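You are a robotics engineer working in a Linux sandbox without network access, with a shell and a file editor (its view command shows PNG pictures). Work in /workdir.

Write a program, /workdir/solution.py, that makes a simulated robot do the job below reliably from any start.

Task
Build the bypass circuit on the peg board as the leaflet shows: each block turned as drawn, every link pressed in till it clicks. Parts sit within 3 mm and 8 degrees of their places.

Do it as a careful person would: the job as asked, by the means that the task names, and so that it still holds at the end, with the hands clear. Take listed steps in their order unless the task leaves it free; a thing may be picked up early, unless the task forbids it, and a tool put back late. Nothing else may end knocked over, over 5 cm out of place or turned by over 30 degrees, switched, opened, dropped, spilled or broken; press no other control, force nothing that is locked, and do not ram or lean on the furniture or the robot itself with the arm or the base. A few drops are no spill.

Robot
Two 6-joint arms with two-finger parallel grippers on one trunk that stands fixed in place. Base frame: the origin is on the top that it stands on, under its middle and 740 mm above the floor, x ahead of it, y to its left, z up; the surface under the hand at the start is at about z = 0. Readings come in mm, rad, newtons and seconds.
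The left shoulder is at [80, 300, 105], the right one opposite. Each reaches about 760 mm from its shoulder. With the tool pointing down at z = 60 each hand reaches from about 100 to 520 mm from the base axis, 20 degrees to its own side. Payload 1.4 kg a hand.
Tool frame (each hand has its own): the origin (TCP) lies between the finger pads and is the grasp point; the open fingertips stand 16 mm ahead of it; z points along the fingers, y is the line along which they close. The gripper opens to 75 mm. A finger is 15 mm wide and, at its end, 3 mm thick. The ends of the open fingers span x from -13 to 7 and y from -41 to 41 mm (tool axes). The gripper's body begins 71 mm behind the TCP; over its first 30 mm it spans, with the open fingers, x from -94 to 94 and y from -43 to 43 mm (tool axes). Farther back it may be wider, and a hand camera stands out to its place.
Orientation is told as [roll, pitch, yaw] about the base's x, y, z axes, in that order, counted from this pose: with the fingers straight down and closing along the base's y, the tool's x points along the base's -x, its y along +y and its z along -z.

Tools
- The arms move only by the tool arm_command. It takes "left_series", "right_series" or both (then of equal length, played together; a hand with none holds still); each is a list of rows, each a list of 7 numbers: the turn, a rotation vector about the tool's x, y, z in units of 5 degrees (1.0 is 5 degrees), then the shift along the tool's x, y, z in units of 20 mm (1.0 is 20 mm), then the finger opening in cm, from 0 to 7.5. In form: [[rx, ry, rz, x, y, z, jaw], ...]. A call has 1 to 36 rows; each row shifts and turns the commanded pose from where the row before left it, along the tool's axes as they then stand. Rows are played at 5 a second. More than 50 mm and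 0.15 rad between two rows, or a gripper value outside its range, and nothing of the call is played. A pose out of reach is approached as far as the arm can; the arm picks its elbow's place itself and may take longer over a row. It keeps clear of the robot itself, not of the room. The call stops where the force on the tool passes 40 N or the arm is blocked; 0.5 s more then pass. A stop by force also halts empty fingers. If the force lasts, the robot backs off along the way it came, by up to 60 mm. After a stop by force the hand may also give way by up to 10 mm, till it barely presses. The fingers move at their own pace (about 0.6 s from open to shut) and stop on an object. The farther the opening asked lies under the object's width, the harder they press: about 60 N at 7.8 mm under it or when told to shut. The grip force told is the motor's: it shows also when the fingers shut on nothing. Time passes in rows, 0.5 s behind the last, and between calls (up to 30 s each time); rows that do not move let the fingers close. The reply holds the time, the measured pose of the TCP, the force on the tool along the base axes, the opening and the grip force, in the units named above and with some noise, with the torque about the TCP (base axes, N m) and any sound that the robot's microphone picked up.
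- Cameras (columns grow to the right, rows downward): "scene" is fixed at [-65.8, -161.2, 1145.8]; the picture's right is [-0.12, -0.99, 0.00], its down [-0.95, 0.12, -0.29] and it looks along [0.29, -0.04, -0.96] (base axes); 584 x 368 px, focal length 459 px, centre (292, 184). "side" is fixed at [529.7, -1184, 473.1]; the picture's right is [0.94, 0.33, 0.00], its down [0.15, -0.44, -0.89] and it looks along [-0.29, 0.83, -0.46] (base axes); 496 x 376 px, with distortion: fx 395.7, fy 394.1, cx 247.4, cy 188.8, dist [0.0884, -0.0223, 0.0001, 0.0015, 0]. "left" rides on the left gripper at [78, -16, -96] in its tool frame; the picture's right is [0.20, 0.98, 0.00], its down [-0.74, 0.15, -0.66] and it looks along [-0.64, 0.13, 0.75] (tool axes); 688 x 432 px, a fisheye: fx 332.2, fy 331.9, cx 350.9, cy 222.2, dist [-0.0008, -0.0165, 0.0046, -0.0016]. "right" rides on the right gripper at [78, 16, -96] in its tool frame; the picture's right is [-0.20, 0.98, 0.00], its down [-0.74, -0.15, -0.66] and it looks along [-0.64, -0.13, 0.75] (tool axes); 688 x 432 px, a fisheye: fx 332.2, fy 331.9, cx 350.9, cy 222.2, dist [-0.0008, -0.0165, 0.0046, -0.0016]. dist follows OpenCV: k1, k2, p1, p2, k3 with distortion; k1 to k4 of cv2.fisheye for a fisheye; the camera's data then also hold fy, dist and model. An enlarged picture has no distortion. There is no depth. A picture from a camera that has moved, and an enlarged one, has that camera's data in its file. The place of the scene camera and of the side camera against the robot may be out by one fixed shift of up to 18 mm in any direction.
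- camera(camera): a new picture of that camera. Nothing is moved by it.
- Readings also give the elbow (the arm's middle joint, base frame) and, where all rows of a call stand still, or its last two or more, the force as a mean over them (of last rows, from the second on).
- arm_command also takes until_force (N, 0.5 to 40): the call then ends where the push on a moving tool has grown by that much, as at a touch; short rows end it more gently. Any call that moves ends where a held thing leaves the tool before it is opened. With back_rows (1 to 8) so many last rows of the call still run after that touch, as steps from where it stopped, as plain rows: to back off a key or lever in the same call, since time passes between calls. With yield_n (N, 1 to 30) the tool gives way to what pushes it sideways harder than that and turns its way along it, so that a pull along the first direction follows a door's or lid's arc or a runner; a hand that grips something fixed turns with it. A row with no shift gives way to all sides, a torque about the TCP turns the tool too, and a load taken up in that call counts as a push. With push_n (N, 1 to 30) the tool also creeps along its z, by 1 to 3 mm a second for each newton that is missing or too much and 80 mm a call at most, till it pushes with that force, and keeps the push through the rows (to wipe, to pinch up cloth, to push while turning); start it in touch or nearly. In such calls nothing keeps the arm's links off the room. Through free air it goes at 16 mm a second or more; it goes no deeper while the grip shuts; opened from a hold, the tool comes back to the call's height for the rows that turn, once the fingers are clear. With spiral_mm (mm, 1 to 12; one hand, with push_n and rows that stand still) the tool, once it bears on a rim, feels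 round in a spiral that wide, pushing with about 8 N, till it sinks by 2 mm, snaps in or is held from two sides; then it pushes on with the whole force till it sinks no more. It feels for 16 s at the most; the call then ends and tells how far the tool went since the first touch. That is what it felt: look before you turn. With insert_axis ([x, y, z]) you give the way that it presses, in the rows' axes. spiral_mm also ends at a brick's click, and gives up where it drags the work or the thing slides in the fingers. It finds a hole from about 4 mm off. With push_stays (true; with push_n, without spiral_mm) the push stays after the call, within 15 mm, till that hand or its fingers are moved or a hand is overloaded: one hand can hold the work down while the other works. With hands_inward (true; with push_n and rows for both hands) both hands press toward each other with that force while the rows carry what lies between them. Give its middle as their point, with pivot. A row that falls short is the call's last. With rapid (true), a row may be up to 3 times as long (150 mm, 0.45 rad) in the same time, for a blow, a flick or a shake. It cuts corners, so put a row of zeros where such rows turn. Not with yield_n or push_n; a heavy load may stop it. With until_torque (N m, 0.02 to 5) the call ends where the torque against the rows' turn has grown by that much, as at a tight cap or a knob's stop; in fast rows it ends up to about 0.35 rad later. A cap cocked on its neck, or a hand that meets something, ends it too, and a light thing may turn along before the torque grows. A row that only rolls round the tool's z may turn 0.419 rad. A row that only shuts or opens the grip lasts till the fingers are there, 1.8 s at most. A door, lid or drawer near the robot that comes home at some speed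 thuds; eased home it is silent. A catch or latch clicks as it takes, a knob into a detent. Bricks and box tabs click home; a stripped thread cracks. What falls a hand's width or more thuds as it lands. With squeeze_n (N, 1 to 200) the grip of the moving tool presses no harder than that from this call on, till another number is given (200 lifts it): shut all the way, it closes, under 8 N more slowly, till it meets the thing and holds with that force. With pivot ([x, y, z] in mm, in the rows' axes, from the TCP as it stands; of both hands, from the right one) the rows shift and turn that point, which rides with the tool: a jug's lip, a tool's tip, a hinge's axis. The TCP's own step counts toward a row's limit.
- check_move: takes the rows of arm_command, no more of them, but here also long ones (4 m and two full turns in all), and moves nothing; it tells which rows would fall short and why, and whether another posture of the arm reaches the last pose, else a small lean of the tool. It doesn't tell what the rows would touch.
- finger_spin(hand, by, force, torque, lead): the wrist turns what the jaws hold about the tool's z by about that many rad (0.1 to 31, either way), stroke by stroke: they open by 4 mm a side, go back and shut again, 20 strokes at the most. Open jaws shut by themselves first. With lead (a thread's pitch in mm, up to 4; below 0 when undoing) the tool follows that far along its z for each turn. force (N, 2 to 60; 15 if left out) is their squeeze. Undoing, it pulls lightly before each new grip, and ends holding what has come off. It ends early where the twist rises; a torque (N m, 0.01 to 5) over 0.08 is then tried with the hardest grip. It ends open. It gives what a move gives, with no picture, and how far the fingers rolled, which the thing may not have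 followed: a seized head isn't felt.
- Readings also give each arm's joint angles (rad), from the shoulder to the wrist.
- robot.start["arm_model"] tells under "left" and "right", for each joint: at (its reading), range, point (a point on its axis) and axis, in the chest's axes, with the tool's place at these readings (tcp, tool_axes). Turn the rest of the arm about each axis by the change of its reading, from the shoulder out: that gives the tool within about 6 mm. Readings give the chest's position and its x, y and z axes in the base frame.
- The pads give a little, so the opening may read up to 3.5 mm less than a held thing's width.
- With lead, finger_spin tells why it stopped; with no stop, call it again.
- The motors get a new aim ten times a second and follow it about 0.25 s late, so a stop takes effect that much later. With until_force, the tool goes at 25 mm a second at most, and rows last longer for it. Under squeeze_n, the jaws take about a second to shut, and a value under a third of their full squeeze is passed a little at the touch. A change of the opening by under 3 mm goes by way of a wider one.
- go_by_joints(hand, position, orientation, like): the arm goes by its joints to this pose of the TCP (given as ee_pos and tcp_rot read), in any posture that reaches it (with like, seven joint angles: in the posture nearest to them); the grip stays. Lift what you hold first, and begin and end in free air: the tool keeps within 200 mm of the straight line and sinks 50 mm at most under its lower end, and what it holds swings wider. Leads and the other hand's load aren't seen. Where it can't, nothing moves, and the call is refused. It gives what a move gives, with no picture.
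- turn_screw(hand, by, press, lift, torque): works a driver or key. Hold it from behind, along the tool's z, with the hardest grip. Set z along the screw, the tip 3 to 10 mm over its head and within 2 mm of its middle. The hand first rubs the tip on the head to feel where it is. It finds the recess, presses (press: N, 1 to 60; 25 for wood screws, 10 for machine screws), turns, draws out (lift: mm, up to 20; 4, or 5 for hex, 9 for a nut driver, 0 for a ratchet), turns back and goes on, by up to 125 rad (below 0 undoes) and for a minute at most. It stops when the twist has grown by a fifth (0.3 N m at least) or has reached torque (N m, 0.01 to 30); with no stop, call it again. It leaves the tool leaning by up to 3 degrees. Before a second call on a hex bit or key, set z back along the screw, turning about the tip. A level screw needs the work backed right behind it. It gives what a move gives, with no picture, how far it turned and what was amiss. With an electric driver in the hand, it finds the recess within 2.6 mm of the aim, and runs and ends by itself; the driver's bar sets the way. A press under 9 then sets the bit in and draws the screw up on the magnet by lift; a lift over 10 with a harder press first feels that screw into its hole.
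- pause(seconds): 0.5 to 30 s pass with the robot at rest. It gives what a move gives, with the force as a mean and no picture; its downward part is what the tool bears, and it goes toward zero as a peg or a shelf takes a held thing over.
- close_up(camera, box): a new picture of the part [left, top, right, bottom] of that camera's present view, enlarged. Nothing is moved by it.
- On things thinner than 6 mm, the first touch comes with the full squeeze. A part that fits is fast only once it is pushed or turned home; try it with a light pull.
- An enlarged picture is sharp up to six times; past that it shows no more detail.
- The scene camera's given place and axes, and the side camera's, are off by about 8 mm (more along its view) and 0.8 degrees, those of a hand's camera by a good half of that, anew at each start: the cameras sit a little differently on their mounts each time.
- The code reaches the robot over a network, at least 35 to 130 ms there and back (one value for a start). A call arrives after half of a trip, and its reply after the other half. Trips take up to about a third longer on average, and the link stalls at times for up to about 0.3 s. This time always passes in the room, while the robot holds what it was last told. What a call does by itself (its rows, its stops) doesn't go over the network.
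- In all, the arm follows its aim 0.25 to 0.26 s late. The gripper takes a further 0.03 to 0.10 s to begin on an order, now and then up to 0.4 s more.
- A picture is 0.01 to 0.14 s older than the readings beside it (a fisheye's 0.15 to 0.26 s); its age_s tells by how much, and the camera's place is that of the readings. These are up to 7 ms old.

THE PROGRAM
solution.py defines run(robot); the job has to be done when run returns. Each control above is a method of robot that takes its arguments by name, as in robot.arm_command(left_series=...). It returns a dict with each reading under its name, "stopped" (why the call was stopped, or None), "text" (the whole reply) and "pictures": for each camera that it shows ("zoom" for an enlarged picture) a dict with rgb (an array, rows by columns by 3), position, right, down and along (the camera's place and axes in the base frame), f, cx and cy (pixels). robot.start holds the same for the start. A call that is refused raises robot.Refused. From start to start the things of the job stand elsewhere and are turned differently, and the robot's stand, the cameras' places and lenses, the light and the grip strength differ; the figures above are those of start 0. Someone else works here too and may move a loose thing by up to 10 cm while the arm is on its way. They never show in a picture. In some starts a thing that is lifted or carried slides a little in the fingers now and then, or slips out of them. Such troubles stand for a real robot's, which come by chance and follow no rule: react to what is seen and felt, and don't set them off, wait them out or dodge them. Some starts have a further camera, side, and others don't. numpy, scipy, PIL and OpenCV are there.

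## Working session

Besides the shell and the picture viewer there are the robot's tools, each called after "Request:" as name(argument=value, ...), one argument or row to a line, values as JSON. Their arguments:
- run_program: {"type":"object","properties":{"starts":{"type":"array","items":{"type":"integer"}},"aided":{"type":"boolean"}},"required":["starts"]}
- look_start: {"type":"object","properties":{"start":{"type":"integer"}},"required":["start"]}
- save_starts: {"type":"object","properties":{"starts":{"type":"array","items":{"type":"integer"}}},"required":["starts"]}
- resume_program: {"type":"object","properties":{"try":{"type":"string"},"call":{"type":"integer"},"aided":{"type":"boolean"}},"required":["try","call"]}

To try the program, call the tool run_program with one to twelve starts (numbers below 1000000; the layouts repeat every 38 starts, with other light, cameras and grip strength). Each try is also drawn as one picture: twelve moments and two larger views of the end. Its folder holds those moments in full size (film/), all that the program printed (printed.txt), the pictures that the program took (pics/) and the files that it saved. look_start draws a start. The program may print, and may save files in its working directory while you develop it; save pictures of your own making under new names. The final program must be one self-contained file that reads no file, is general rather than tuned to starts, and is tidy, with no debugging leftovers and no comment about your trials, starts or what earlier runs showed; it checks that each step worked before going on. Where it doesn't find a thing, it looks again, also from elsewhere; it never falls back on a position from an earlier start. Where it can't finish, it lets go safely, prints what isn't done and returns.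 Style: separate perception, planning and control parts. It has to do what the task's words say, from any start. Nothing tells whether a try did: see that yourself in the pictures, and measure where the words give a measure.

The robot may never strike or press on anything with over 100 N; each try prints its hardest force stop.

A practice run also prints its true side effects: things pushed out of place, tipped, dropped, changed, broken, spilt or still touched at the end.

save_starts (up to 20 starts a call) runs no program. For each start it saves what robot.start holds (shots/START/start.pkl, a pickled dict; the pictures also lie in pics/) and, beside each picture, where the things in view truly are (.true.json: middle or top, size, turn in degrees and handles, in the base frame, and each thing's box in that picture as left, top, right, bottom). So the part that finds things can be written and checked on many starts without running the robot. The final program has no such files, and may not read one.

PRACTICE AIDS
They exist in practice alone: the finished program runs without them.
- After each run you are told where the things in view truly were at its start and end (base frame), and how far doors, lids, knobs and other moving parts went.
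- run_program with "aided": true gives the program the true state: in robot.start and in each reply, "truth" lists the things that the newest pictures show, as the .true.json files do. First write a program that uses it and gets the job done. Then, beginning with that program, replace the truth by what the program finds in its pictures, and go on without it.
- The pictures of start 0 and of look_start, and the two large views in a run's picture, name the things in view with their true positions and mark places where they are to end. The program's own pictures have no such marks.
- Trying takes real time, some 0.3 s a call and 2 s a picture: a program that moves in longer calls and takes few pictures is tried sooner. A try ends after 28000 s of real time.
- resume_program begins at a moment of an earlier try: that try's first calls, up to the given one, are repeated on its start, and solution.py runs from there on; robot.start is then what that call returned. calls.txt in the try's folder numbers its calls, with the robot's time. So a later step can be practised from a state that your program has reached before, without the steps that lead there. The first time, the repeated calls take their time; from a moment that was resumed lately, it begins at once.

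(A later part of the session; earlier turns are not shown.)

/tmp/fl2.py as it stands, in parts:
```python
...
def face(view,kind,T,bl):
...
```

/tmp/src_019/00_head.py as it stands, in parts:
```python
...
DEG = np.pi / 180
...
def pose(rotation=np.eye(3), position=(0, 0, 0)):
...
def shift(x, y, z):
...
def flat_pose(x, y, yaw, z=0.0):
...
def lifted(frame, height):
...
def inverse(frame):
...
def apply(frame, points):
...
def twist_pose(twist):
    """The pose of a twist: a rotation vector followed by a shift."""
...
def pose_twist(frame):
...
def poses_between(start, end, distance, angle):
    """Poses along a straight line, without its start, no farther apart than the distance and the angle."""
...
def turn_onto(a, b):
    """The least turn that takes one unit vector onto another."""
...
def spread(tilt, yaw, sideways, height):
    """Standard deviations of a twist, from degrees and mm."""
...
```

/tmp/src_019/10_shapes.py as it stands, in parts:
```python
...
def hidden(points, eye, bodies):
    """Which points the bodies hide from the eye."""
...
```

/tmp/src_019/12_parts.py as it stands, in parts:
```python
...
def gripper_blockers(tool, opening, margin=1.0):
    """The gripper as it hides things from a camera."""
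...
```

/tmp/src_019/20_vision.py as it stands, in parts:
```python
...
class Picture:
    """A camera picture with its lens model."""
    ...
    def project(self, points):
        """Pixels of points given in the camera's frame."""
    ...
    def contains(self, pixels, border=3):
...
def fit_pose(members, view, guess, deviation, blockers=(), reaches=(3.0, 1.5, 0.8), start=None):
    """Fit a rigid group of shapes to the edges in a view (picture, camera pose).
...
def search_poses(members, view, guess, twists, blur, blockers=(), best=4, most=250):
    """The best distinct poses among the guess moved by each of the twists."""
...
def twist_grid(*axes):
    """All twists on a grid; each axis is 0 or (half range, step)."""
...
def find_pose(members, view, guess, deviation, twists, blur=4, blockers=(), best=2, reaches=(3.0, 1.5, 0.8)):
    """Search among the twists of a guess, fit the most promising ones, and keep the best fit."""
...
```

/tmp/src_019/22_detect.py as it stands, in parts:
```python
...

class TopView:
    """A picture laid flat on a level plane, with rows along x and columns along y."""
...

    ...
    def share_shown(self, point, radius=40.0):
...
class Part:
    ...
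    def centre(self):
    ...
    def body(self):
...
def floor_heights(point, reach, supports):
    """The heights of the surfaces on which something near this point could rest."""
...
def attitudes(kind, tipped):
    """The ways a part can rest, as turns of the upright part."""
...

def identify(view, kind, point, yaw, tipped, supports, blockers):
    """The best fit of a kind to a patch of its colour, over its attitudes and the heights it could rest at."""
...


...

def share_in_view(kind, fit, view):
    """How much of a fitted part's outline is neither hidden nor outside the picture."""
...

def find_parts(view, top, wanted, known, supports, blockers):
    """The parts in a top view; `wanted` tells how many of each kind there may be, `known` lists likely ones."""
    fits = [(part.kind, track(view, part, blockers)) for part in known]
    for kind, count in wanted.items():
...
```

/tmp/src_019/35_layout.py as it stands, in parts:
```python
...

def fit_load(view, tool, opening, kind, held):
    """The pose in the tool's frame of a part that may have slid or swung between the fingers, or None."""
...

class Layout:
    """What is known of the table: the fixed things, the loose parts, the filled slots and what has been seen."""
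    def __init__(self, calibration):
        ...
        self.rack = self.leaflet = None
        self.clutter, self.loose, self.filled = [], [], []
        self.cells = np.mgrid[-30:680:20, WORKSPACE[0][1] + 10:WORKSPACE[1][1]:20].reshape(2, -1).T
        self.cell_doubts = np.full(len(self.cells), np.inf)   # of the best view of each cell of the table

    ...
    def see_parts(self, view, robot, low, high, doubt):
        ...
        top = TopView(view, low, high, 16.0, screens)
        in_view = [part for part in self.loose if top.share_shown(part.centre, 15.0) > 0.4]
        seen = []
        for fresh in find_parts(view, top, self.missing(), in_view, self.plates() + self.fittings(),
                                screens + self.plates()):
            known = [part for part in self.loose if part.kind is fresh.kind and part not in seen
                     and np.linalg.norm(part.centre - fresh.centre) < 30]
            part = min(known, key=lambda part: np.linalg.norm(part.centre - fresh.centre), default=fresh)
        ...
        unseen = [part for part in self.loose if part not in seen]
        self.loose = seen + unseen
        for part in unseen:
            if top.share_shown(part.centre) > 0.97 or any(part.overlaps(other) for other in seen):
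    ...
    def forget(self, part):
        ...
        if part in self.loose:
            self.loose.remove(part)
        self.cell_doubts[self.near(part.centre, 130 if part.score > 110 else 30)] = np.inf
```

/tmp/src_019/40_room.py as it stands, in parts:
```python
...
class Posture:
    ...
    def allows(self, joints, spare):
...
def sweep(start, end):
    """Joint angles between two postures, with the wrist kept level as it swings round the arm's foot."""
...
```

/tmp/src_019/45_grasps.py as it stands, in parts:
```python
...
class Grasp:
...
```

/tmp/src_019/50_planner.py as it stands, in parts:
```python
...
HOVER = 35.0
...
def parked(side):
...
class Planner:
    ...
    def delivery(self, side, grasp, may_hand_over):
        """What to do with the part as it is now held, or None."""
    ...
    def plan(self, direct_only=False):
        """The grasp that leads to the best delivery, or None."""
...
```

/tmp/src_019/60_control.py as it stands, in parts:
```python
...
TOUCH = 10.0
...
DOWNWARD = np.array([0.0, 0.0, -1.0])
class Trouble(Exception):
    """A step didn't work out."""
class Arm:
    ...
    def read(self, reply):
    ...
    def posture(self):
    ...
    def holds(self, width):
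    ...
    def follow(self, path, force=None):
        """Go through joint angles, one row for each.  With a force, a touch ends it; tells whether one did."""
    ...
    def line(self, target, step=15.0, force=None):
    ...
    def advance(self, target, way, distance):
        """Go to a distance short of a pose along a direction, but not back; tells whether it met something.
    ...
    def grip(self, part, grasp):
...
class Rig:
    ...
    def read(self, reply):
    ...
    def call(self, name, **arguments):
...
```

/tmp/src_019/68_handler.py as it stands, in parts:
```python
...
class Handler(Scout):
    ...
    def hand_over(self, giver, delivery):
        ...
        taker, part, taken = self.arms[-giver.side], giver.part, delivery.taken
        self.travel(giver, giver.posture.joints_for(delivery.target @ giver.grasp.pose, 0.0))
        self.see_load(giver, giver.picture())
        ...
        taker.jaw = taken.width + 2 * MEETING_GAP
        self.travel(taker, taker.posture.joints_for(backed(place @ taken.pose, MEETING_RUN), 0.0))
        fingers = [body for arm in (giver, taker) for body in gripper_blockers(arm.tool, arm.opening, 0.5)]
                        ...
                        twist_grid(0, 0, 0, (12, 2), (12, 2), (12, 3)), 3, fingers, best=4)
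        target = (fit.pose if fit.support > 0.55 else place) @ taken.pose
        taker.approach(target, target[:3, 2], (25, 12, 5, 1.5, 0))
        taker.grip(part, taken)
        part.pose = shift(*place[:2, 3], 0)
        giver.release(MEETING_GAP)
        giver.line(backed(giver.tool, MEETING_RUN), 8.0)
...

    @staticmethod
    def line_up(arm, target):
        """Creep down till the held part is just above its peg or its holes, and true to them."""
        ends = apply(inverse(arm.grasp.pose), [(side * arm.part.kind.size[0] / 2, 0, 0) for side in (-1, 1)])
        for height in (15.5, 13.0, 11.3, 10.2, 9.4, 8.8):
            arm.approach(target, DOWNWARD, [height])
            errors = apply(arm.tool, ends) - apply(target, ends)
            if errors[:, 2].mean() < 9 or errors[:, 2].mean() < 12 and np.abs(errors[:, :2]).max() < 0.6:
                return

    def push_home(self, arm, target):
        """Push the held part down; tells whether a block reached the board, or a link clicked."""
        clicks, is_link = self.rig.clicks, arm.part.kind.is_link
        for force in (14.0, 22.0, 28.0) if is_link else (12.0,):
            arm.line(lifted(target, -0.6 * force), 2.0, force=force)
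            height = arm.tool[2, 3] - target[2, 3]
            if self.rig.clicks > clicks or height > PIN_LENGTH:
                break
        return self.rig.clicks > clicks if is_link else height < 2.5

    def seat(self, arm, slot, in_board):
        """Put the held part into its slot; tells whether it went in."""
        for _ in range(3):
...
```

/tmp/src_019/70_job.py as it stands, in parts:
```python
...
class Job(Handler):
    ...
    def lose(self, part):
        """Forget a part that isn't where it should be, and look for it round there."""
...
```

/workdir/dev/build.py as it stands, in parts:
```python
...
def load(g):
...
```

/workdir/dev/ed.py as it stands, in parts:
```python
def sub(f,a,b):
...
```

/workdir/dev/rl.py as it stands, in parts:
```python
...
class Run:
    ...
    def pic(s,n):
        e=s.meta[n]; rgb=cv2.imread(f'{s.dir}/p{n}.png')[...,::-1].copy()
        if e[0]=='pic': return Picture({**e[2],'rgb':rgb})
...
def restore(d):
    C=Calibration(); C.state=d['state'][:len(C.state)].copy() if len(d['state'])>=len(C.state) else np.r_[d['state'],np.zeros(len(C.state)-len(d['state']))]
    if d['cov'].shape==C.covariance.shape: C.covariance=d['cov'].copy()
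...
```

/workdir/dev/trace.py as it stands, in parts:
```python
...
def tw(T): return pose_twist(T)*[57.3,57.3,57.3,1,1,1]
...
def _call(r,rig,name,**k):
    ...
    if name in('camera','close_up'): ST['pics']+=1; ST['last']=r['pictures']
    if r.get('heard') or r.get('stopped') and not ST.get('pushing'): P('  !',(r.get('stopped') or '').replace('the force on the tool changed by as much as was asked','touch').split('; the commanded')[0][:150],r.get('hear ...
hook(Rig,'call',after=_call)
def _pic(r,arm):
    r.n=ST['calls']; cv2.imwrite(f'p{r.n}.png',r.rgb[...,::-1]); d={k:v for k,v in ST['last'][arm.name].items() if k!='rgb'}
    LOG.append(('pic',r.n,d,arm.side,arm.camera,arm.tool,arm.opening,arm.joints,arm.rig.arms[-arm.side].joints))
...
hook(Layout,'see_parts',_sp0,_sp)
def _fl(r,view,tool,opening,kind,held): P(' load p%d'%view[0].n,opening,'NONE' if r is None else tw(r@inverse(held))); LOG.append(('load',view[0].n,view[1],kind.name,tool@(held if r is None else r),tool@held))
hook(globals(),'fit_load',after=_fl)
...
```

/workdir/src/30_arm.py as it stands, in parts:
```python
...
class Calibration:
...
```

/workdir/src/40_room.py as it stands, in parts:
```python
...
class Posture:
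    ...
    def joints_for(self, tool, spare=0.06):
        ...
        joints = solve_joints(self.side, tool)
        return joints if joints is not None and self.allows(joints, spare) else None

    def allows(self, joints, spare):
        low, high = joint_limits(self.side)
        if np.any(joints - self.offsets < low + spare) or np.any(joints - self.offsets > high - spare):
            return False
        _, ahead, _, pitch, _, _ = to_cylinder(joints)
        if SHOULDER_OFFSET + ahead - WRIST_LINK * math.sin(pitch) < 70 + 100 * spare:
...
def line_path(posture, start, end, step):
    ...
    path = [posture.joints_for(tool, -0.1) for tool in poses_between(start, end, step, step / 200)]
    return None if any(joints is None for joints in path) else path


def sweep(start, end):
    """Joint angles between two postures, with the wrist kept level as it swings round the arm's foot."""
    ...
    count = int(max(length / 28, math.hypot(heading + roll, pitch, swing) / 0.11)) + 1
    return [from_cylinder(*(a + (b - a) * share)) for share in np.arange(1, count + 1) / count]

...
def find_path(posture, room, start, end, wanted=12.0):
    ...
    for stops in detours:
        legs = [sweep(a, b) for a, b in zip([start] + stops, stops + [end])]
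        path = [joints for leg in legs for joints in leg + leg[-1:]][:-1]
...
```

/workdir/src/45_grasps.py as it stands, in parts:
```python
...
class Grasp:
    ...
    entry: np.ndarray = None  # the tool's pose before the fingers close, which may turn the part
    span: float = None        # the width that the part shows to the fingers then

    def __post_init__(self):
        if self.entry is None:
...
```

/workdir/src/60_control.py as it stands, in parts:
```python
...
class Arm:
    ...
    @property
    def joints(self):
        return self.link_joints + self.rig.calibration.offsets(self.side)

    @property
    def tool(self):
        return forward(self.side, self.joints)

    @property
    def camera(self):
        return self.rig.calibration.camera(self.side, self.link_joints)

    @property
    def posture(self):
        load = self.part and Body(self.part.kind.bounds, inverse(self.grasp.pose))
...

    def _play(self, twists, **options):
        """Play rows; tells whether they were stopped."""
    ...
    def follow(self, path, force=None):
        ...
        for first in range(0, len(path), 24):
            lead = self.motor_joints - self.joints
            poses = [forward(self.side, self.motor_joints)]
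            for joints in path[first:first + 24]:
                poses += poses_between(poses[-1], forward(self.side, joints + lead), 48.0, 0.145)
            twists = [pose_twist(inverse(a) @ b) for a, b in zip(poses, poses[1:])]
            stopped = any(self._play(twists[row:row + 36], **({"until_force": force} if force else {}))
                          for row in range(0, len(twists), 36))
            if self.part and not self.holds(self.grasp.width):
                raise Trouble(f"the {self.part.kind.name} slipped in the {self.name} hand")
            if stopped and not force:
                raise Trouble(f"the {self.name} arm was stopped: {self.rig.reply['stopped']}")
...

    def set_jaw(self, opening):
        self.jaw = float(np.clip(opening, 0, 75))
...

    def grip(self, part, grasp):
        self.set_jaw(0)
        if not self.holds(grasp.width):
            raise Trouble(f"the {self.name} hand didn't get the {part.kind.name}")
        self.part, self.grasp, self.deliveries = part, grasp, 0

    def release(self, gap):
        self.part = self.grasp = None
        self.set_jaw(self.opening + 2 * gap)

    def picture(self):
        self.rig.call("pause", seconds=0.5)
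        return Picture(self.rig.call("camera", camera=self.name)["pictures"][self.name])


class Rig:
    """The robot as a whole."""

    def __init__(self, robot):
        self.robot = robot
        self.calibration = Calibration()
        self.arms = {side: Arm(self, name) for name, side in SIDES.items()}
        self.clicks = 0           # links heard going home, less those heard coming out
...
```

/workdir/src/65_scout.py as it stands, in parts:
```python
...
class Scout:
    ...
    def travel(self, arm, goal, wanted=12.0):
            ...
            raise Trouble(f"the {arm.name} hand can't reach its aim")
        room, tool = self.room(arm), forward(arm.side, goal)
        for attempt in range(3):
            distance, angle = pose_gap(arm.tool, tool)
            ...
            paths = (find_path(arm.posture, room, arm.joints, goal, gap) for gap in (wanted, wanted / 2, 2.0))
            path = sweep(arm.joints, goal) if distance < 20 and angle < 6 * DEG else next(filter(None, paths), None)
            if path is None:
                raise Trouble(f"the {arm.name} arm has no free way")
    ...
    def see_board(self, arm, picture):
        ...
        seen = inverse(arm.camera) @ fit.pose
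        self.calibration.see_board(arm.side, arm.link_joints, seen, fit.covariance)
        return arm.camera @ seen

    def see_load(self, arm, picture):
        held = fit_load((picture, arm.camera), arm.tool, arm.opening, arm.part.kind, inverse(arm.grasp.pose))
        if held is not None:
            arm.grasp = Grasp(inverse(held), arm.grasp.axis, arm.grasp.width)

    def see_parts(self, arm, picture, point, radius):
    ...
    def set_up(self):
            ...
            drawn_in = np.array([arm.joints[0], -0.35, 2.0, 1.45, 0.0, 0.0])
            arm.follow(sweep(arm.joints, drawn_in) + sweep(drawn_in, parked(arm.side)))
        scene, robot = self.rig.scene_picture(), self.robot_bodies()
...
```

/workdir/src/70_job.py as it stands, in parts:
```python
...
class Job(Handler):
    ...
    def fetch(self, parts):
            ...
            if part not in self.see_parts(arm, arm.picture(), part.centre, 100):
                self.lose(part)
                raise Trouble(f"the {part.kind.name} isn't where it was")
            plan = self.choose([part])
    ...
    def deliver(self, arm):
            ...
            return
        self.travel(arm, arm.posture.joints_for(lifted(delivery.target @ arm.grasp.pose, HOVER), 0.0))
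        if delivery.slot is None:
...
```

```bash
cd /workdir/dev; export OMP_NUM_THREADS=1; python3 - <<'E'
from ed import sub
# --- paths keep inside the joints' limits
sub('40','''        return joints if joints is not None and self.allows(joints, spare) else None
''','''        return joints if joints is not None and self.allows(joints, spare) else None

    def limited(self, joints, spare=0.045):
        """The nearest joint angles that keep off the joints' ends, where the arm would stop."""
        low, high = joint_limits(self.side) + self.offsets
        return np.clip(joints, low + spare, high - spare)
''')
sub('40','''    return None if any(joints is None for joints in path) else path''','''    return None if any(joints is None for joints in path) else [posture.limited(joints, 0.01) for joints in path]''')
sub('40','''def sweep(start, end):''','''def sweep(posture, start, end):''')
sub('40','''    return [from_cylinder(*(a + (b - a) * share)) for share in np.arange(1, count + 1) / count]''','''    return [posture.limited(from_cylinder(*(a + (b - a) * share))) for share in np.arange(1, count + 1) / count]''')
sub('40','''legs = [sweep(a, b) for''','''legs = [sweep(posture, a, b) for''')
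sub('65','''        room, tool = self.room(arm), forward(arm.side, goal)
''','''        goal = arm.posture.limited(goal)
        room, tool = self.room(arm), forward(arm.side, goal)
''')
sub('65','''            path = sweep(arm.joints, goal) if distance < 20 and angle < 6 * DEG else next(filter(None, paths), None)
''','''            is_near = distance < 20 and angle < 6 * DEG
            path = sweep(arm.posture, arm.joints, goal) if is_near else next(filter(None, paths), None)
''')
sub('65','''arm.follow(sweep(arm.joints, drawn_in) + sweep(drawn_in, parked(arm.side)))''','''arm.follow(sweep(arm.posture, arm.joints, drawn_in) + sweep(arm.posture, drawn_in, parked(arm.side)))''')
sub('70','''lifted(delivery.target @ arm.grasp.pose, HOVER), 0.0))''','''lifted(delivery.target @ arm.grasp.pose, HOVER), -0.1))''')
sub('68','''delivery.target @ giver.grasp.pose, 0.0))''','''delivery.target @ giver.grasp.pose, -0.1))''')
sub('68','''MEETING_RUN), 0.0))''','''MEETING_RUN), -0.1))''')
# --- arm
sub('60','''    def joints(self):
        return self.link_joints + self.rig.calibration.offsets(self.side)

    @property
    def tool(self):
        return forward(self.side, self.joints)
''','''    def tool(self):
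        return self.rig.calibration.tool(self.side, self.link_joints)

    @property
    def joints(self):
        """The joint angles of a faultless arm with its tool where this one's is."""
        joints = solve_joints(self.side, self.tool)
        return self.link_joints + self.rig.calibration.offsets(self.side) if joints is None else joints
''')
sub('60','''            lead = self.motor_joints - self.joints
            poses = [forward(self.side, self.motor_joints)]
            for joints in path[first:first + 24]:
                poses += poses_between(poses[-1], forward(self.side, joints + lead), 48.0, 0.145)
            twists = [pose_twist(inverse(a) @ b) for a, b in zip(poses, poses[1:])]
''','''            poses = [self.rig.calibration.reading(self.side, self.joints)]
            for joints in path[first:first + 24]:
                poses += poses_between(poses[-1], self.rig.calibration.reading(self.side, joints), 48.0, 0.145)
            twists = [pose_twist(inverse(a) @ b) for a, b in zip(poses, poses[1:] + poses[-1:])]
''')
sub('60','''            if self.part and not self.holds(self.grasp.width):
                raise Trouble(f"the {self.part.kind.name} slipped in the {self.name} hand")
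            if stopped and not force:''','''            self.check_hold()
            if stopped and not force:''')
sub('60','''    def _play(self''','''    def check_hold(self):
        if self.part and not self.holds(self.grasp.width):
            raise Trouble(f"the {self.part.kind.name} slipped in the {self.name} hand")

    def _play(self''')
sub('60','''    def set_jaw(self''','''    def feel_in(self, force, radius):
        """Press down and, where the held part bears on a rim, feel round for its way in."""
        down = DOWNWARD @ forward(self.side, self.motor_joints)[:3, :3]
        self._play(np.zeros((3, 6)), push_n=force, spiral_mm=radius, insert_axis=down.tolist())
        self.check_hold()

    def set_jaw(self''')
sub('60','''    def grip(self, part, grasp):
        self.set_jaw(0)
        if not self.holds(grasp.width):
            raise Trouble(f"the {self.name} hand didn't get the {part.kind.name}")
        self.part, self.grasp, self.deliveries = part, grasp, 0
''','''    def grip(self, part, grasp):
        """Shut the fingers on a part.  They square it between them, and leave its other errors as they are."""
        error = pose_twist(inverse(part.pose @ grasp.entry) @ self.tool) * [0, 1, 0, 1, 0, 1]
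        self.set_jaw(0)
        if not self.holds(grasp.width):
            raise Trouble(f"the {self.name} hand didn't get the {part.kind.name}")
        self.part, self.deliveries = part, 0
        self.grasp = Grasp(grasp.pose @ twist_pose(error), grasp.axis, grasp.width)
''')
sub('60','''["pictures"][self.name])
''','''["pictures"][self.name])

    def close_up(self, picture, body):
        """An enlargement of the stretch of this hand's picture that shows a body."""
        pixels = picture.project(apply(inverse(self.camera) @ body.pose, body.solid.corners))
        half = np.clip(0.5 * np.ptp(pixels, axis=0).max() + 15, 60, 200)
        middle = np.clip((pixels.min(0) + pixels.max(0)) / 2, half, [picture.width - half, picture.height - half])
        corners = np.concatenate([middle - half, middle + half]).tolist()
        return Picture(self.rig.call("close_up", camera=self.name, box=corners)["pictures"]["zoom"])
''')
# --- the held part
s=open('/workdir/src/35_layout.py').read(); a=s.index('def fit_load'); b=s.index('class Layout')
open('/workdir/src/35_layout.py','w').write(s[:a]+'''def fit_load(wide, close, tool, opening, kind, held, is_measured):
    """The pose in the tool's frame of a held part, from a wide and a close view, or None.

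    Edges behind the part can mimic its own, so it counts as slid or swung only where that fits clearly better.
    """
    members, fingers = [(kind.shape, held)], gripper_blockers(tool, opening, 0.7)
    expected = spread(0.1, 0.1, 0.1, 0.1) if is_measured else np.array([0.8 * DEG, 1.2 * DEG, 0.8 * DEG, 2.5, 0.5, 2.5])
    reaches = (0.6,) if is_measured else (3.0, 1.5, 0.8, 0.6)
    fit = fit_pose(members, close, tool, expected, fingers, reaches)
    free = np.array([1.5 * DEG, 8 * DEG, 1.5 * DEG, 6, 0.6, 5])
    twists = twist_grid(0, (36 * DEG, 6 * DEG), 0, (14, 2), 0, (8, 2))
    moved = max((fit_pose(members, close, tool, free, fingers, (2.0, 1.2, 0.8, 0.6), start)
                 for start in [tool, *search_poses(members, wide, tool, twists, 3, fingers)]), key=lambda fit: fit.score)
    if moved.support > fit.support + 0.1 and moved.score > fit.score:
        fit = moved
    return inverse(tool) @ fit.pose @ held if fit.support > 0.5 else None


'''+s[b:])
sub('65','''        held = fit_load((picture, arm.camera), arm.tool, arm.opening, arm.part.kind, inverse(arm.grasp.pose))
        if held is not None:
            arm.grasp = Grasp(inverse(held), arm.grasp.axis, arm.grasp.width)
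''','''        held = fit_load((picture, arm.camera), (arm.close_up(picture, arm.load[0]), arm.camera), arm.tool, arm.opening,
                        arm.part.kind, inverse(arm.grasp.pose), arm.grasp.is_measured)
        if held is not None:
            arm.grasp = Grasp(inverse(held), arm.grasp.axis, arm.grasp.width, is_measured=True)
''')
sub('45','''    span: float = None        # the width that the part shows to the fingers then
''','''    span: float = None        # the width that the part shows to the fingers then
    is_measured: bool = False
''')
sub('65','''        self.calibration.see_board(arm.side, arm.link_joints, seen, fit.covariance)
        return arm.camera @ seen
''','''        return arm.camera @ seen if self.calibration.see_board(arm.side, arm.link_joints, seen, fit.covariance) else None
''')
# --- seating
s=open('/workdir/src/68_handler.py').read(); a=s.index('    @staticmethod\n    def line_up'); b=s.index('    def seat(')
open('/workdir/src/68_handler.py','w').write(s[:a]+'''    @staticmethod
    def line_up(arm, target):
        """Creep down till the held part is just above its peg or its holes, and true to them."""
        ends = apply(inverse(arm.grasp.pose), [(side * arm.part.kind.size[0] / 2, 0, 0) for side in (-1, 1)])
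        for height in (16.0, 13.5, 11.8, 10.5, 9.5):
            touched = arm.advance(target, DOWNWARD, height)
            errors = apply(arm.tool, ends) - apply(target, ends)
            if touched or errors[:, 2].mean() < (12.5 if np.abs(errors[:, :2]).max() < 0.7 else 9.5):
                return

    def push_home(self, arm, target):
        """Push the held part down, feeling for the way if it stops; tells whether it went home."""
        def is_home():
            return self.rig.clicks > clicks if is_link else arm.tool[2, 3] - target[2, 3] < 2.5

        clicks, is_link = self.rig.clicks, arm.part.kind.is_link
        arm.line(lifted(target, -6.0), 2.0, force=TOUCH)
        if not is_home():
            arm.feel_in(24.0 if is_link else 12.0, 4.0)
        return is_home()

'''+s[b:])
sub('68','''        target = (fit.pose if fit.support > 0.55 else place) @ taken.pose
''','''        part.pose = fit.pose if fit.support > 0.55 else place
        target = part.pose @ taken.pose
''')
sub('68','''        part.pose = shift(*place[:2, 3], 0)
        giver''','''        part.pose = shift(*place[:2, 3], 0)
        giver''')
# --- loose parts
s=open('/workdir/src/22_detect.py').read(); a=s.index('def identify'); b=s.index('def share_in_view')
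open('/workdir/src/22_detect.py','w').write(s[:a]+'''def identify(view, kind, point, yaw, rotations, supports, blockers):
    """The best fit of a kind to a patch of its colour, over some attitudes and the heights it could rest at."""
    eye = view[1][:3, 3]
    floors = floor_heights(point, kind.size[0] / 2, supports)
    rests = [(floor, spread(1.2, 10, 10, 1.5), 0.0) for floor in floors]
    rests += [((low + high) / 2 - 3, spread(10, 10, 10, 4), LEANING_COST) for low, high in zip(floors, floors[1:])]
    twists = twist_grid(0, 0, (10 * DEG, 5 * DEG), (8, 2), (8, 2), 0)
    fits = []
    for rotation, (floor, deviation, cost) in itertools.product(rotations, rests):
        resting = pose(rotation, -rotation @ kind.centre)
        height = floor - apply(resting, kind.bounds.corners)[:, 2].min()
        middle = eye + (point - eye) * (eye[2] - height - 0.3 * kind.size[2]) / (eye[2] - point[2])
        fit = find_pose([(kind.shape, resting)], view, flat_pose(*middle[:2], yaw, height), deviation, twists,
                        blockers=blockers, best=1)
        fits.append(replace(fit, pose=fit.pose @ resting, score=fit.score - cost))
    return max(fits, key=lambda fit: fit.score)


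def squared(part_pose):
    """A part's rotation, tipped by the least that puts it flat on a face."""
    axis = np.argmax(np.abs(part_pose[2, :3]))
    return turn_onto(np.sign(part_pose[2, axis]) * part_pose[:3, axis], np.eye(3)[2]) @ part_pose[:3, :3]


def track(view, part, supports, blockers):
    """Fit a part near the place and in the attitude that it is known to have."""
    place = shift(*part.centre)
    attitude = inverse(place) @ part.pose
    twists = twist_grid(0, 0, (10 * DEG, 5 * DEG), (14, 2), (14, 2), (3, 3))
    fit = find_pose([(part.kind.shape, attitude)], view, place, spread(3, 10, 10, 3), twists, blockers=blockers)
    top = fit.pose[:3, 3] + (0, 0, 0.3 * part.kind.size[2])
    fit = replace(fit, pose=fit.pose @ attitude, score=fit.score - LEANING_COST)
    return max(fit, identify(view, part.kind, top, 0.0, [squared(fit.pose)], supports, blockers),
               key=lambda fit: fit.score)


def recognise(view, kind, point, yaw, supports, blockers):
    """Fit a kind to a patch of its colour: upright or, where that is in doubt, tipped over."""
    fit = identify(view, kind, point, yaw, attitudes(kind, False), supports, blockers)
    if fit.firmness > 0.3 if kind.is_link else fit.support < 0.7:
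        tipped = identify(view, kind, point, yaw, attitudes(kind, True), supports, blockers)
        if tipped.score > fit.score and (kind.is_link or tipped.support > 0.8):
            return tipped
    return fit


'''+s[b:])
sub('22','''track(view, part, blockers)) for''','''track(view, part, supports, blockers)) for''')
sub('22','''class TopView:''','''LEANING_COST = 10.0       # on the score of a fit that doesn't rest flat


class TopView:''')
sub('35','''        in_view = [part for part in self.loose if top.share_shown(part.centre, 15.0) > 0.4]
''','''        in_view = [part for part in self.loose if np.all((low < part.centre[:2]) & (part.centre[:2] < high))
                   and shows(view, apply(part.pose, part.kind.bounds.points), screens).mean() > 0.4]
''')
sub('22','''def share_in_view''','''def shows(view, points, blockers):
    """Which points are in a view, unhidden, and near enough for a pixel to the millimetre."""
    picture, camera = view
    seen = apply(inverse(camera), points)
    return (picture.contains(picture.project(seen)) & (np.linalg.norm(seen, axis=1) < 1.3 * picture.focal[0])
            & ~hidden(points, camera[:3, 3], blockers))


def share_in_view''')
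sub('35','''            known = [part for part in self.loose if part.kind is fresh.kind and part not in seen
''','''            known = [part for part in self.loose + self.lost if part.kind is fresh.kind and part not in seen
''')
sub('35','''        self.loose = seen + unseen
''','''        self.loose, self.lost = seen + unseen, [part for part in self.lost if part not in seen]
''')
sub('35','''        self.clutter, self.loose, self.filled = [], [], []
''','''        self.clutter, self.loose, self.filled = [], [], []
        self.lost = []            # parts that may turn up again, and then keep their history
''')
sub('35','''            self.loose.remove(part)
''','''            self.loose.remove(part)
            self.lost.append(part)
''')
sub('70','''                self.lose(part)
                raise Trouble(f"the {part.kind.name} isn't where it was")''','''                part.misses.append(plan.part.pose @ plan.grasp.entry)
                self.lose(part)
                raise Trouble(f"the {part.kind.name} isn't where it was")''')
# --- trace
sub('/workdir/dev/trace.py','''def _fl(r,view,tool,opening,kind,held): P(' load p%d'%view[0].n,opening,'NONE' if r is None else tw(r@inverse(held))); LOG.append(('load',view[0].n,view[1],kind.name,tool@(held if r is None else r),tool@held))''',
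'''def _zoom(r,arm,picture,body):
    r.n=ST['calls']; cv2.imwrite(f'p{r.n}.jpg',r.rgb[...,::-1],[1,96]); d={k:v for k,v in ST['last']['zoom'].items() if k!='rgb'}
    LOG.append(('pic',r.n,d,arm.side,arm.camera,arm.tool,arm.opening,arm.joints,arm.rig.arms[-arm.side].joints))
hook(Arm,'close_up',after=_zoom)
hook(Job,'pick',lambda job,arm,plan:ST.update(pick=1) or (plan.part.kind.is_link and (arm.close_up(ST['pic'],plan.part.body),LOG.append(('hover',ST['calls'],arm.camera,plan.part.kind.name,plan.part.pose,ST['pic'].n,snap(job.layout))))))
hook(Arm,'feel_in',lambda arm,*a:ST.update(p0=arm.tool[:3,3],t0=ST['clock']),lambda r,arm,*a:P(' felt %.0fs'%(ST['clock']-ST['t0']),arm.tool[:3,3]-ST['p0'],{k:v for k,v in arm.rig.reply.items() if not k.startswith(('left_','right_','chest','clock','text','pictures','left joints','right joints')) and v}))
def _fl(r,view,close,tool,opening,kind,held,m): P(' load p%d'%view[0].n,opening,'m' if m else 'new','NONE' if r is None else tw(r@inverse(held))); LOG.append(('load',view[0].n,view[1],kind.name,tool@(held if r is None else r),tool@held,m))''')
sub('/workdir/dev/trace.py',"    r.n=ST['calls']; cv2.imwrite(f'p{r.n}.png',r.rgb[...,::-1]); d=","    ST['pic']=r; r.n=ST['calls']; cv2.imwrite(f'p{r.n}.png',r.rgb[...,::-1]); d=")
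sub('/workdir/dev/trace.py',"    if r.get('heard') or","    if r.get('truth') and name=='camera': LOG.append(('truth',ST['calls'],r['truth']))\n    if any('out of reach' in x for x in r): P('  ! short',[v for x,v in r.items() if 'out of reach' in x][0][:120])\n    if r.get('heard') or")
sub('/workdir/dev/rl.py',"cv2.imread(f'{s.dir}/p{n}.png')","cv2.imread(glob.glob(f'{s.dir}/p{n}.*')[0])")
sub('/workdir/dev/rl.py',"""C=Calibration(); C.state=d['state'][:len(C.state)].copy() if len(d['state'])>=len(C.state) else np.r_[d['state'],np.zeros(len(C.state)-len(d['state']))]""","""C=Calibration(); C.state=d['state'].copy() if len(d['state'])==34 else np.r_[d['state'][:3],np.zeros(7),d['state'][3:]]""")
E
python3 build.py trace.py; python3 lint.py; cat scenes.py | cut -c1-200
```

```text
2352 lines
undefined []
unused ['KINDS', 'PAD_MIDDLE', 'run']
self attrs []
long [487, 1028, 1110, 1255, 1550, 1853]
# scene detection against truth; also writes /tmp/lay{n}.pkl
from rl import *
big=pickle.load(open('/tmp/big2.pkl','rb'))
for n in map(int,sys.argv[1:]):
    t0=time.time(); p=scene(n); cam,B,Rk,Lf,off=big[n]; X=inverse(levelled(off)); cam=X@cam; T=truth(n); B=X@levelled(B)
    C=Calibration(); C.state[:3]=B[0,3],B[1,3],yaw_of(B); L=Layout(C); v=(p,cam)
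    arms=[b for s in (1,-1) for b in arm_bodies(s,np.array([2.3*s,.1,1.6,1.44,0,0]),75)]
    L.see_fixed_things(v,arms); t1=time.time(); seen=L.see_parts(v,arms,*WORKSPACE,3.); bad=[]; red=0; t2=time.time()
    top=TopView(v,*WORKSPACE,16.,arms+L.furniture())
    for q in seen:
        k=q.kind; c=q.centre; m=[t for t in T if t['name']==k.name and np.hypot(*(c[:2]-t['centre'][:2]))<12]
        if m:
            t=m[0]; T.remove(t); dy=wrap(yaw_of(q.pose)-t['yaw']*DEG-np.pi*(k is TEE),k.period)/DEG
            ta='up' if t['tilt']<30 else 'lie' if t['tilt']<150 else 'down'
            if abs(dy)>6 or ta!=att(q.pose): bad.append(ps(q)+f' YAW{dy:.0f} {ta}')
        elif k is RED_LINK: red+=1
        else: bad.append(ps(q))
    print(n,'%.0f+%.0fs'%(t1-t0,t2-t1),L.rack is not None,L.leaflet is not None,len(L.clutter),'red',red,'BAD',*bad,'MISS',*[(t['name'][:3],t['centre'][:2],round(float(top.share_shown(np.array(t['cent
    pickle.dump(dict(state=C.state,cov=C.covariance,rack=L.rack,leaflet=L.leaflet,clutter=[b.solid.corners for b in L.clutter],loose=[(q.kind.name,q.pose,3.,q.score) for q in seen],filled=[],cell_doub
```

Request:
run_program(
  starts=[9,17,3,11],
  aided=true,
)

```text
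start 9: the program ran to its end; ended at 2230 s after 1343 calls; force stops 1, the hardest at 40 N; side effects: none; picture: runs/021_start9/film.png
truly, at the start (base frame, mm): inlet block middle [444.0, -54.0, 9.0], turned 144.0 degrees; outlet block middle [372.0, -65.0, 9.0], turned 90.0 degrees; tee block middle [133.0, 59.0, 9.0], turned 136.0 degrees; tee block middle [463.0, 60.0, 9.0], turned -157.0 degrees; coil block middle [252.0, -6.0, 9.0], turned 152.0 degrees; sensor block middle [147.0, -171.0, 9.0], turned -151.0 degrees; elbow block middle [174.0, 179.0, 9.0], turned -17.0 degrees; elbow block middle [109.0, -58.0, 9.0], turned 129.0 degrees; elbow block middle [289.0, 172.0, 9.0], turned -143.0 degrees; elbow block middle [392.0, 131.0, 9.0], turned -122.0 degrees; short link middle [585.0, -514.0, 9.0], turned 77.0 degrees; short link middle [311.0, -400.0, 9.0], turned -127.0 degrees; short link middle [370.0, -708.0, 9.0], turned 63.0 degrees; short link middle [215.0, -581.0, 9.0], turned 130.0 degrees; short link middle [162.0, -514.0, 9.0], turned 41.0 degrees; short link middle [220.0, -356.0, 9.0], turned 143.0 degrees
truly, at the end (base frame, mm): inlet block middle [361.0, -108.0, 15.0], turned -90.0 degrees; outlet block middle [360.0, -280.0, 21.0], turned -90.0 degrees; tee block middle [360.0, -220.0, 21.0], turned -90.0 degrees; tee block middle [360.0, -340.0, 21.0], turned -90.0 degrees; coil block middle [432.0, -280.0, 21.0], turned 90.0 degrees; sensor block middle [288.0, -280.0, 21.0], turned -90.0 degrees; elbow block middle [288.0, -220.0, 21.0], turned -90.0 degrees; elbow block middle [432.0, -340.0, 21.0], turned 90.0 degrees; elbow block middle [288.0, -340.0, 21.0], turned 0.0 degrees; elbow block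 middle [432.0, -220.0, 21.0], turned -180.0 degrees; short link middle [432.0, -310.0, 32.0], turned -90.0 degrees; short link middle [360.0, -190.0, 32.0], turned -90.0 degrees; short link middle [360.0, -310.0, 32.0], turned 90.0 degrees; short link middle [432.0, -250.0, 32.0], turned -90.0 degrees; short link middle [288.0, -310.0, 32.0], turned 90.0 degrees; short link middle [288.0, -250.0, 32.0], turned -89.0 degrees
Trouble: the long link isn't where it was.
Trouble: a call was refused: 7.6 is not a number from 0 to 7.5.
Trouble: a call was refused: 7.6 is not a number from 0 to 7.5.
Trouble: a call was refused: 7.6 is not a number from 0 to 7.5.
Trouble: a call was refused: 7.6 is not a number from 0 to 7.5.
Trouble: a call was refused: 7.6 is not a number from 0 to 7.5.
Trouble: a call was refused: 7.6 is not a number from 0 to 7.5.
Trouble: a call was refused: 7.6 is not a number from 0 to 7.5.
Trouble: a call was refused: 7.6 is not a number from 0 to 7.5.
Trouble: a call was refused: 7.6 is not a number from 0 to 7.5.
Trouble: a call was refused: 7.6 is not a number from 0 to 7.5.
Trouble: a call was refused: 7.6 is not a number from 0 to 7.5.
Trouble: a call was refused: 7.6 is not a number from 0 to 7.5.
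Trouble: a call was refused: 7.6 is not a number from 0 to 7.5.
Trouble: a call was refused: 7.6 is not a number from 0 to 7.5.
Trouble: the right hand met something on its way.
Trouble: the right hand met something on its way.
Trouble: the left arm fell short.
Trouble: the right arm was stopped: stopped in row 15 (right hand): the force on the tool passed its limit at 40 N (the readings are from after the stop); the commanded pose is now the measured one.
TIME UP 19

start 17: the program ran to its end; ended at 1661 s after 1007 calls; force stops 0; side effects: none; picture: runs/021_start17/film.png
truly, at the start (base frame, mm): inlet block middle [212.0, 366.0, 9.0], turned -135.0 degrees; outlet block middle [447.0, 435.0, 9.0], turned 165.0 degrees; tee block middle [187.0, 506.0, 9.0], turned 70.0 degrees; tee block middle [472.0, 512.0, 9.0], turned -137.0 degrees; coil block middle [403.0, 245.0, 9.0], turned 23.0 degrees; sensor block middle [371.0, 393.0, 9.0], turned -168.0 degrees; elbow block middle [144.0, 278.0, 9.0], turned 104.0 degrees; elbow block middle [184.0, 70.0, 9.0], turned 40.0 degrees; elbow block middle [480.0, 238.0, 9.0], turned 63.0 degrees; elbow block middle [552.0, 389.0, 9.0], turned -46.0 degrees; short link middle [298.0, 251.0, 9.0], turned 25.0 degrees; short link middle [173.0, -272.0, 9.0], turned 129.0 degrees; short link middle [233.0, -3.0, 6.0], turned -36.0 degrees; short link middle [509.0, -254.0, 9.0], turned -106.0 degrees; short link middle [487.0, -74.0, 9.0], turned -100.0 degrees; short link middle [332.0, -392.0, 9.0], turned 54.0 degrees
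truly, at the end (base frame, mm): inlet block middle [360.0, 140.0, 21.0], turned -90.0 degrees; outlet block middle [360.0, 20.0, 21.0], turned -90.0 degrees; tee block middle [360.0, 80.0, 21.0], turned -90.0 degrees; tee block middle [360.0, -40.0, 21.0], turned -90.0 degrees; coil block middle [432.0, 20.0, 21.0], turned 90.0 degrees; sensor block middle [288.0, 20.0, 21.0], turned 89.0 degrees; elbow block middle [288.0, 80.0, 21.0], turned -90.0 degrees; elbow block middle [432.0, 80.0, 21.0], turned 180.0 degrees; elbow block middle [288.0, -40.0, 21.0], turned -1.0 degrees; elbow block middle [432.0, -40.0, 21.0], turned 90.0 degrees; short link middle [288.0, 50.0, 32.0], turned -89.0 degrees; short link middle [432.0, -10.0, 32.0], turned 90.0 degrees; short link middle [360.0, 110.0, 32.0], turned -90.0 degrees; short link middle [288.0, -10.0, 32.0], turned -90.0 degrees; short link middle [432.0, 50.0, 32.0], turned 90.0 degrees; short link middle [360.0, -10.0, 32.0], turned 90.0 degrees
Trouble: the elbow block slipped in the left hand.
Trouble: the short link at (72, 0) on the board didn't go in.
The circuit is built.

start 3: the program ran to its end; ended at 1692 s after 1012 calls; force stops 0; side effects: none; picture: runs/021_start3/film.png
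truly, at the start (base frame, mm): inlet block middle [408.0, 538.0, 9.0], turned -158.0 degrees; outlet block middle [436.0, 438.0, 9.0], turned 149.0 degrees; tee block middle [295.0, 341.0, 9.0], turned 25.0 degrees; tee block middle [595.0, 405.0, 9.0], turned -67.0 degrees; coil block middle [221.0, 192.0, 9.0], turned -2.0 degrees; sensor block middle [199.0, 290.0, 9.0], turned 75.0 degrees; elbow block middle [448.0, 372.0, 9.0], turned -177.0 degrees; elbow block middle [225.0, 409.0, 9.0], turned -30.0 degrees; elbow block middle [265.0, 488.0, 9.0], turned -115.0 degrees; elbow block middle [375.0, 370.0, 9.0], turned -170.0 degrees; short link middle [305.0, -4.0, 9.0], turned -15.0 degrees; short link middle [300.0, -224.0, 6.0], turned -43.0 degrees; short link middle [151.0, 85.0, 9.0], turned -158.0 degrees; short link middle [165.0, -51.0, 9.0], turned -38.0 degrees; short link middle [206.0, -262.0, 9.0], turned 134.0 degrees; short link middle [128.0, 166.0, 9.0], turned 28.0 degrees
truly, at the end (base frame, mm): inlet block middle [360.0, 240.0, 21.0], turned -90.0 degrees; outlet block middle [360.0, 120.0, 21.0], turned -90.0 degrees; tee block middle [360.0, 60.0, 21.0], turned -90.0 degrees; tee block middle [360.0, 180.0, 21.0], turned -89.0 degrees; coil block middle [432.0, 120.0, 21.0], turned -90.0 degrees; sensor block middle [288.0, 120.0, 21.0], turned -90.0 degrees; elbow block middle [432.0, 180.0, 21.0], turned 180.0 degrees; elbow block middle [288.0, 180.0, 21.0], turned -90.0 degrees; elbow block middle [432.0, 60.0, 21.0], turned 90.0 degrees; elbow block middle [288.0, 60.0, 21.0], turned 0.0 degrees; short link middle [432.0, 150.0, 32.0], turned -90.0 degrees; short link middle [360.0, 210.0, 32.0], turned 90.0 degrees;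 short link middle [288.0, 90.0, 32.0], turned 89.0 degrees; short link middle [360.0, 90.0, 32.0], turned -90.0 degrees; short link middle [432.0, 90.0, 32.0], turned -90.0 degrees; short link middle [288.0, 150.0, 32.0], turned 90.0 degrees
Trouble: the elbow block slipped in the left hand.
Trouble: the short link slipped in the left hand.
Trouble: the long link at (-36, 30) on the board didn't go in.
The circuit is built.

start 11: the program ran to its end; ended at 1648 s after 964 calls; force stops 0; side effects: none; picture: runs/021_start11/film.png
truly, at the start (base frame, mm): inlet block middle [294.0, 52.0, 9.0], turned 12.0 degrees; outlet block middle [93.0, -46.0, 9.0], turned -145.0 degrees; tee block middle [434.0, 158.0, 9.0], turned -159.0 degrees; tee block middle [207.0, 37.0, 9.0], turned 118.0 degrees; coil block middle [458.0, -76.0, 9.0], turned 163.0 degrees; sensor block middle [492.0, 11.0, 9.0], turned -68.0 degrees; elbow block middle [210.0, -229.0, 9.0], turned -62.0 degrees; elbow block middle [244.0, -60.0, 9.0], turned -68.0 degrees; elbow block middle [332.0, -34.0, 9.0], turned -124.0 degrees; elbow block middle [97.0, 37.0, 9.0], turned -85.0 degrees; short link middle [616.0, -570.0, 9.0], turned -172.0 degrees; short link middle [244.0, -406.0, 9.0], turned -16.0 degrees; short link middle [177.0, -516.0, 9.0], turned -135.0 degrees; short link middle [393.0, -410.0, 9.0], turned 26.0 degrees; short link middle [484.0, -407.0, 9.0], turned -119.0 degrees; short link middle [308.0, -397.0, 6.0], turned -21.0 degrees
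truly, at the end (base frame, mm): inlet block middle [360.0, -160.0, 21.0], turned -90.0 degrees; outlet block middle [360.0, -280.0, 21.0], turned -90.0 degrees; tee block middle [360.0, -220.0, 21.0], turned -90.0 degrees; tee block middle [360.0, -340.0, 21.0], turned -90.0 degrees; coil block middle [432.0, -280.0, 21.0], turned 90.0 degrees; sensor block middle [288.0, -280.0, 21.0], turned -90.0 degrees; elbow block middle [288.0, -340.0, 21.0], turned 0.0 degrees; elbow block middle [288.0, -220.0, 21.0], turned -90.0 degrees; elbow block middle [432.0, -220.0, 21.0], turned -180.0 degrees; elbow block middle [432.0, -340.0, 21.0], turned 90.0 degrees; short link middle [432.0, -310.0, 32.0], turned 90.0 degrees; short link middle [360.0, -190.0, 32.0], turned 90.0 degrees; short link middle [288.0, -250.0, 32.0], turned 90.0 degrees; short link middle [288.0, -310.0, 32.0], turned -90.0 degrees; short link middle [432.0, -250.0, 32.0], turned 90.0 degrees; short link middle [360.0, -310.0, 32.0], turned 91.0 degrees
Trouble: the tee block slipped in the right hand.
Trouble: the tee block isn't where it was.
Trouble: the coil block isn't where it was.
The circuit is built.
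```

```bash
cd /workdir; grep -E "RECOVER|SEAT|SETDOWN|HANDOVER|LETGO|!|pushed|NOPATH|SURVEY|FURTHER|sits|felt|CHECK" runs/021_start9/out.txt | sed 's/ on the board//; s/array//g; s/  */ /g; s/stopped in row/row/' | awk '$1>330' | grep -v "7.6 is not" | cut -c1-230 | head -90
```

```text
 333 561 SEAT elbow block at (-72, -90) real 666
 343 572 pushed True [ 0. -0.4 1. ] [0.4, 2.4, 4.1]
 363 603 SEAT elbow block at (72, 30) real 720
 372 613 pushed True [0.3 0.2 0.1] [-1.1, -0.2, 3.6]
 377 619 CHECKALL
 395 648 SEAT long link at (36, -90) real 781
 404 659 ! row 9 (right hand): touch snap 10.0 [[-0.8, 0.4, 1.3]]
 404 659 pushed True [ 1.1 -0.3 0. ] [-0.8, 0.4, 1.3]
 424 688 SEAT short link at (0, 60) real 831
 433 715 felt 17s [ 0.7 3.1 -4.2] {'the right tool went since the first touch': [0.2, -0.6, -2.8], 'truth': [{'name': 'inlet block', 'centre': [360.0, -159.0, 21.0], 'size': [40.0, 40.0, 18.0], 'yaw': -90.0, 'tilt': 1, 'foot_top_z
 433 715 pushed False [ 0.6 -0.7 0.4] [1.9, -5.3, 7.7]
 443 728 ! row 11 (right hand): touch snap 10.0 [[1.4, 1.6, 3.3]]
 443 728 pushed True [ 1. 0.6 -1.9] [1.4, 1.6, 3.3]
 464 761 SEAT short link at (-72, 0) real 919
 475 773 ! row 8 (right hand): touch snap 10.0 [[-2.0, 2.6, -0.8]]
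 475 773 pushed True [ 0.1 -0.5 1.3] [-2.0, 2.6, -0.8]
 496 806 SEAT short link at (-72, -60) real 968
 508 830 ! row 3 (right hand): it sank and bears again, or is held from two sides snap None [[-0.4, -0.5, 9.3]]
 508 830 felt 12s [ 0.1 -4. -7.6] {'stopped': 'row 3 (right hand): it sank and bears again, or is held from two sides; the commanded pose is now the measured one', 'the right tool went since the first touch': [0.7, -3.9, -6.7], 'h
 508 830 pushed True [-0.6 -2. -1.3] [-0.4, -0.5, 9.3]
 528 860 SEAT long link at (-36, -90) real 1034
 538 872 ! row 9 (right hand): touch snap 10.0 [[1.4, 1.1, 3.6]]
 538 872 pushed True [0.8 0.1 0.1] [1.4, 1.1, 3.6]
 565 915 SEAT short link at (72, 0) real 1096
 575 941 ! row 3 (right hand): it sank and bears again, or is held from two sides snap None [[1.5, 0.4, 5.9]]
 575 941 felt 16s [ 1.4 1.5 -7.4] {'stopped': 'row 3 (right hand): it sank and bears again, or is held from two sides; the commanded pose is now the measured one', 'the right tool went since the first touch': [-0.2, 2.0, -6.5], 'h
 575 941 pushed True [ 0.8 -0.6 -0.7] [1.5, 0.4, 5.9]
 597 976 SEAT short link at (0, -60) real 1168
 606 986 ! row 10 (right hand): touch snap 10.0 [[-1.2, 3.9, 3.9]]
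 606 986 pushed True [-0.3 -1. 1.1] [-1.2, 3.9, 3.9]
 627 1019 SEAT long link at (36, 30) real 1215
 636 1029 ! row 10 (right hand): touch snap 10.0 [[0.0, -0.7, 0.8]]
 636 1029 pushed True [ 0.9 0.4 -0.9] [0.0, -0.7, 0.8]
 645 1044 RECOVER the long link isn't where it was [(74.9, ([-106. , 483.1, 161.7])), (55.9, ([ 517.8, -620.3, 58. ]))]
 669 1077 SETDOWN [ 490. -450. 0.] up
 694 1115 SEAT short link at (72, -60) real 1316
 705 1132 ! row 3 (right hand): it sank and bears again, or is held from two sides snap None [[0.2, -0.2, 7.2]]
 705 1132 felt 7s [ 1.9 0.3 -6.6] {'stopped': 'row 3 (right hand): it sank and bears again, or is held from two sides; the commanded pose is now the measured one', 'the right tool went since the first touch': [2.2, 0.9, -6.7], 'he
 705 1132 pushed True [ 0.2 -1.1 0.5] [0.2, -0.2, 7.2]
 725 1158 HANDOVER [330. 0. 140.]
 736 1177 HANDOVER [330. 0. 140.]
 746 1189 SETDOWN [ 183.8 -240.8 6. ] lie
 769 1218 HANDOVER [330. 0. 140.]
 778 1229 HANDOVER [330. 0. 140.]
 789 1243 SETDOWN [ 177.5 -230. 6. ] lie
 796 1250 ! row 2 (right hand): touch 10.0 [[-0.6, -0.6, 2.8]]
 812 1268 HANDOVER [330. 0. 140.]
 822 1283 HANDOVER [330. 0. 140.]
 833 1299 SETDOWN [ 177.5 -230. 6. ] lie
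 856 1324 HANDOVER [330. 0. 140.]
 866 1339 HANDOVER [330. 0. 140.]
 877 1354 SETDOWN [ 177.5 -230. 6. ] lie
 900 1379 HANDOVER [330. 0. 140.]
 910 1393 HANDOVER [330. 0. 140.]
 921 1409 SETDOWN [ 177.5 -230. 6. ] lie
 928 1416 ! row 2 (right hand): touch 10.0 [[0.5, 0.3, 2.6]]
 944 1434 HANDOVER [330. 0. 140.]
 954 1447 HANDOVER [330. 0. 140.]
 965 1461 SETDOWN [ 177.5 -230. 6. ] lie
 972 1468 ! row 2 (right hand): touch 10.0 [[0.8, 0.5, 2.6]]
 988 1486 HANDOVER [330. 0. 140.]
 998 1500 HANDOVER [330. 0. 140.]
1009 1516 SETDOWN [ 177.5 -230. 6. ] lie
1027 1536 ! row 2 (right hand): touch 10.0 [[-0.7, -1.3, 4.4]]
1027 1536 RECOVER the right hand met something on its way [(74.9, ([-105.9, 483. , 161.5])), (22.8, ([ 190. , -227.1, 18.6]))]
1039 1552 ! row 2 (right hand): touch 10.0 [[-0.4, -3.4, 4.2]]
1039 1552 RECOVER the right hand met something on its way [(74.9, ([-105.9, 483. , 161.5])), (22.8, ([ 189.1, -228.5, 20. ]))]
1056 1574 HANDOVER [260. 0. 140.]
1062 1594 ! short row 24 (row 24: the arm would meet the other arm; short by 4.0 mm and 0.017 rad)
1063 1594 ! short row 1 (row 1: the arm would meet the other arm; short by 27.0 mm and 0.122 rad)
1064 1595 ! short row 1 (row 1: the arm would meet the other arm; short by 12.0 mm and 0.087 rad)
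1065 1596 ! short row 1 (row 1: the arm would meet the other arm; short by 11.0 mm and 0.087 rad)
1065 1596 RECOVER the left arm fell short [(30.7, ([263.8, 174.3, 87.1])), (56.9, ([254.8, -0. , 155.9]))]
1072 1611 HANDOVER [260. 0. 140.]
1098 1669 SETDOWN [290. -70. 0.] up
1107 1679 FURTHER 364
1114 1705 FURTHER 343
1117 1712 FURTHER 312
1120 1718 SURVEY
1132 1727 FURTHER 279
1136 1746 FURTHER 258
1139 1749 FURTHER 243
1143 1758 FURTHER 233
1146 1762 FURTHER 228
1146 1762 FURTHER 213
1149 1767 FURTHER 202
1152 1771 FURTHER 194
1155 1778 FURTHER 186
1158 1784 FURTHER 183
1161 1788 FURTHER 177
```

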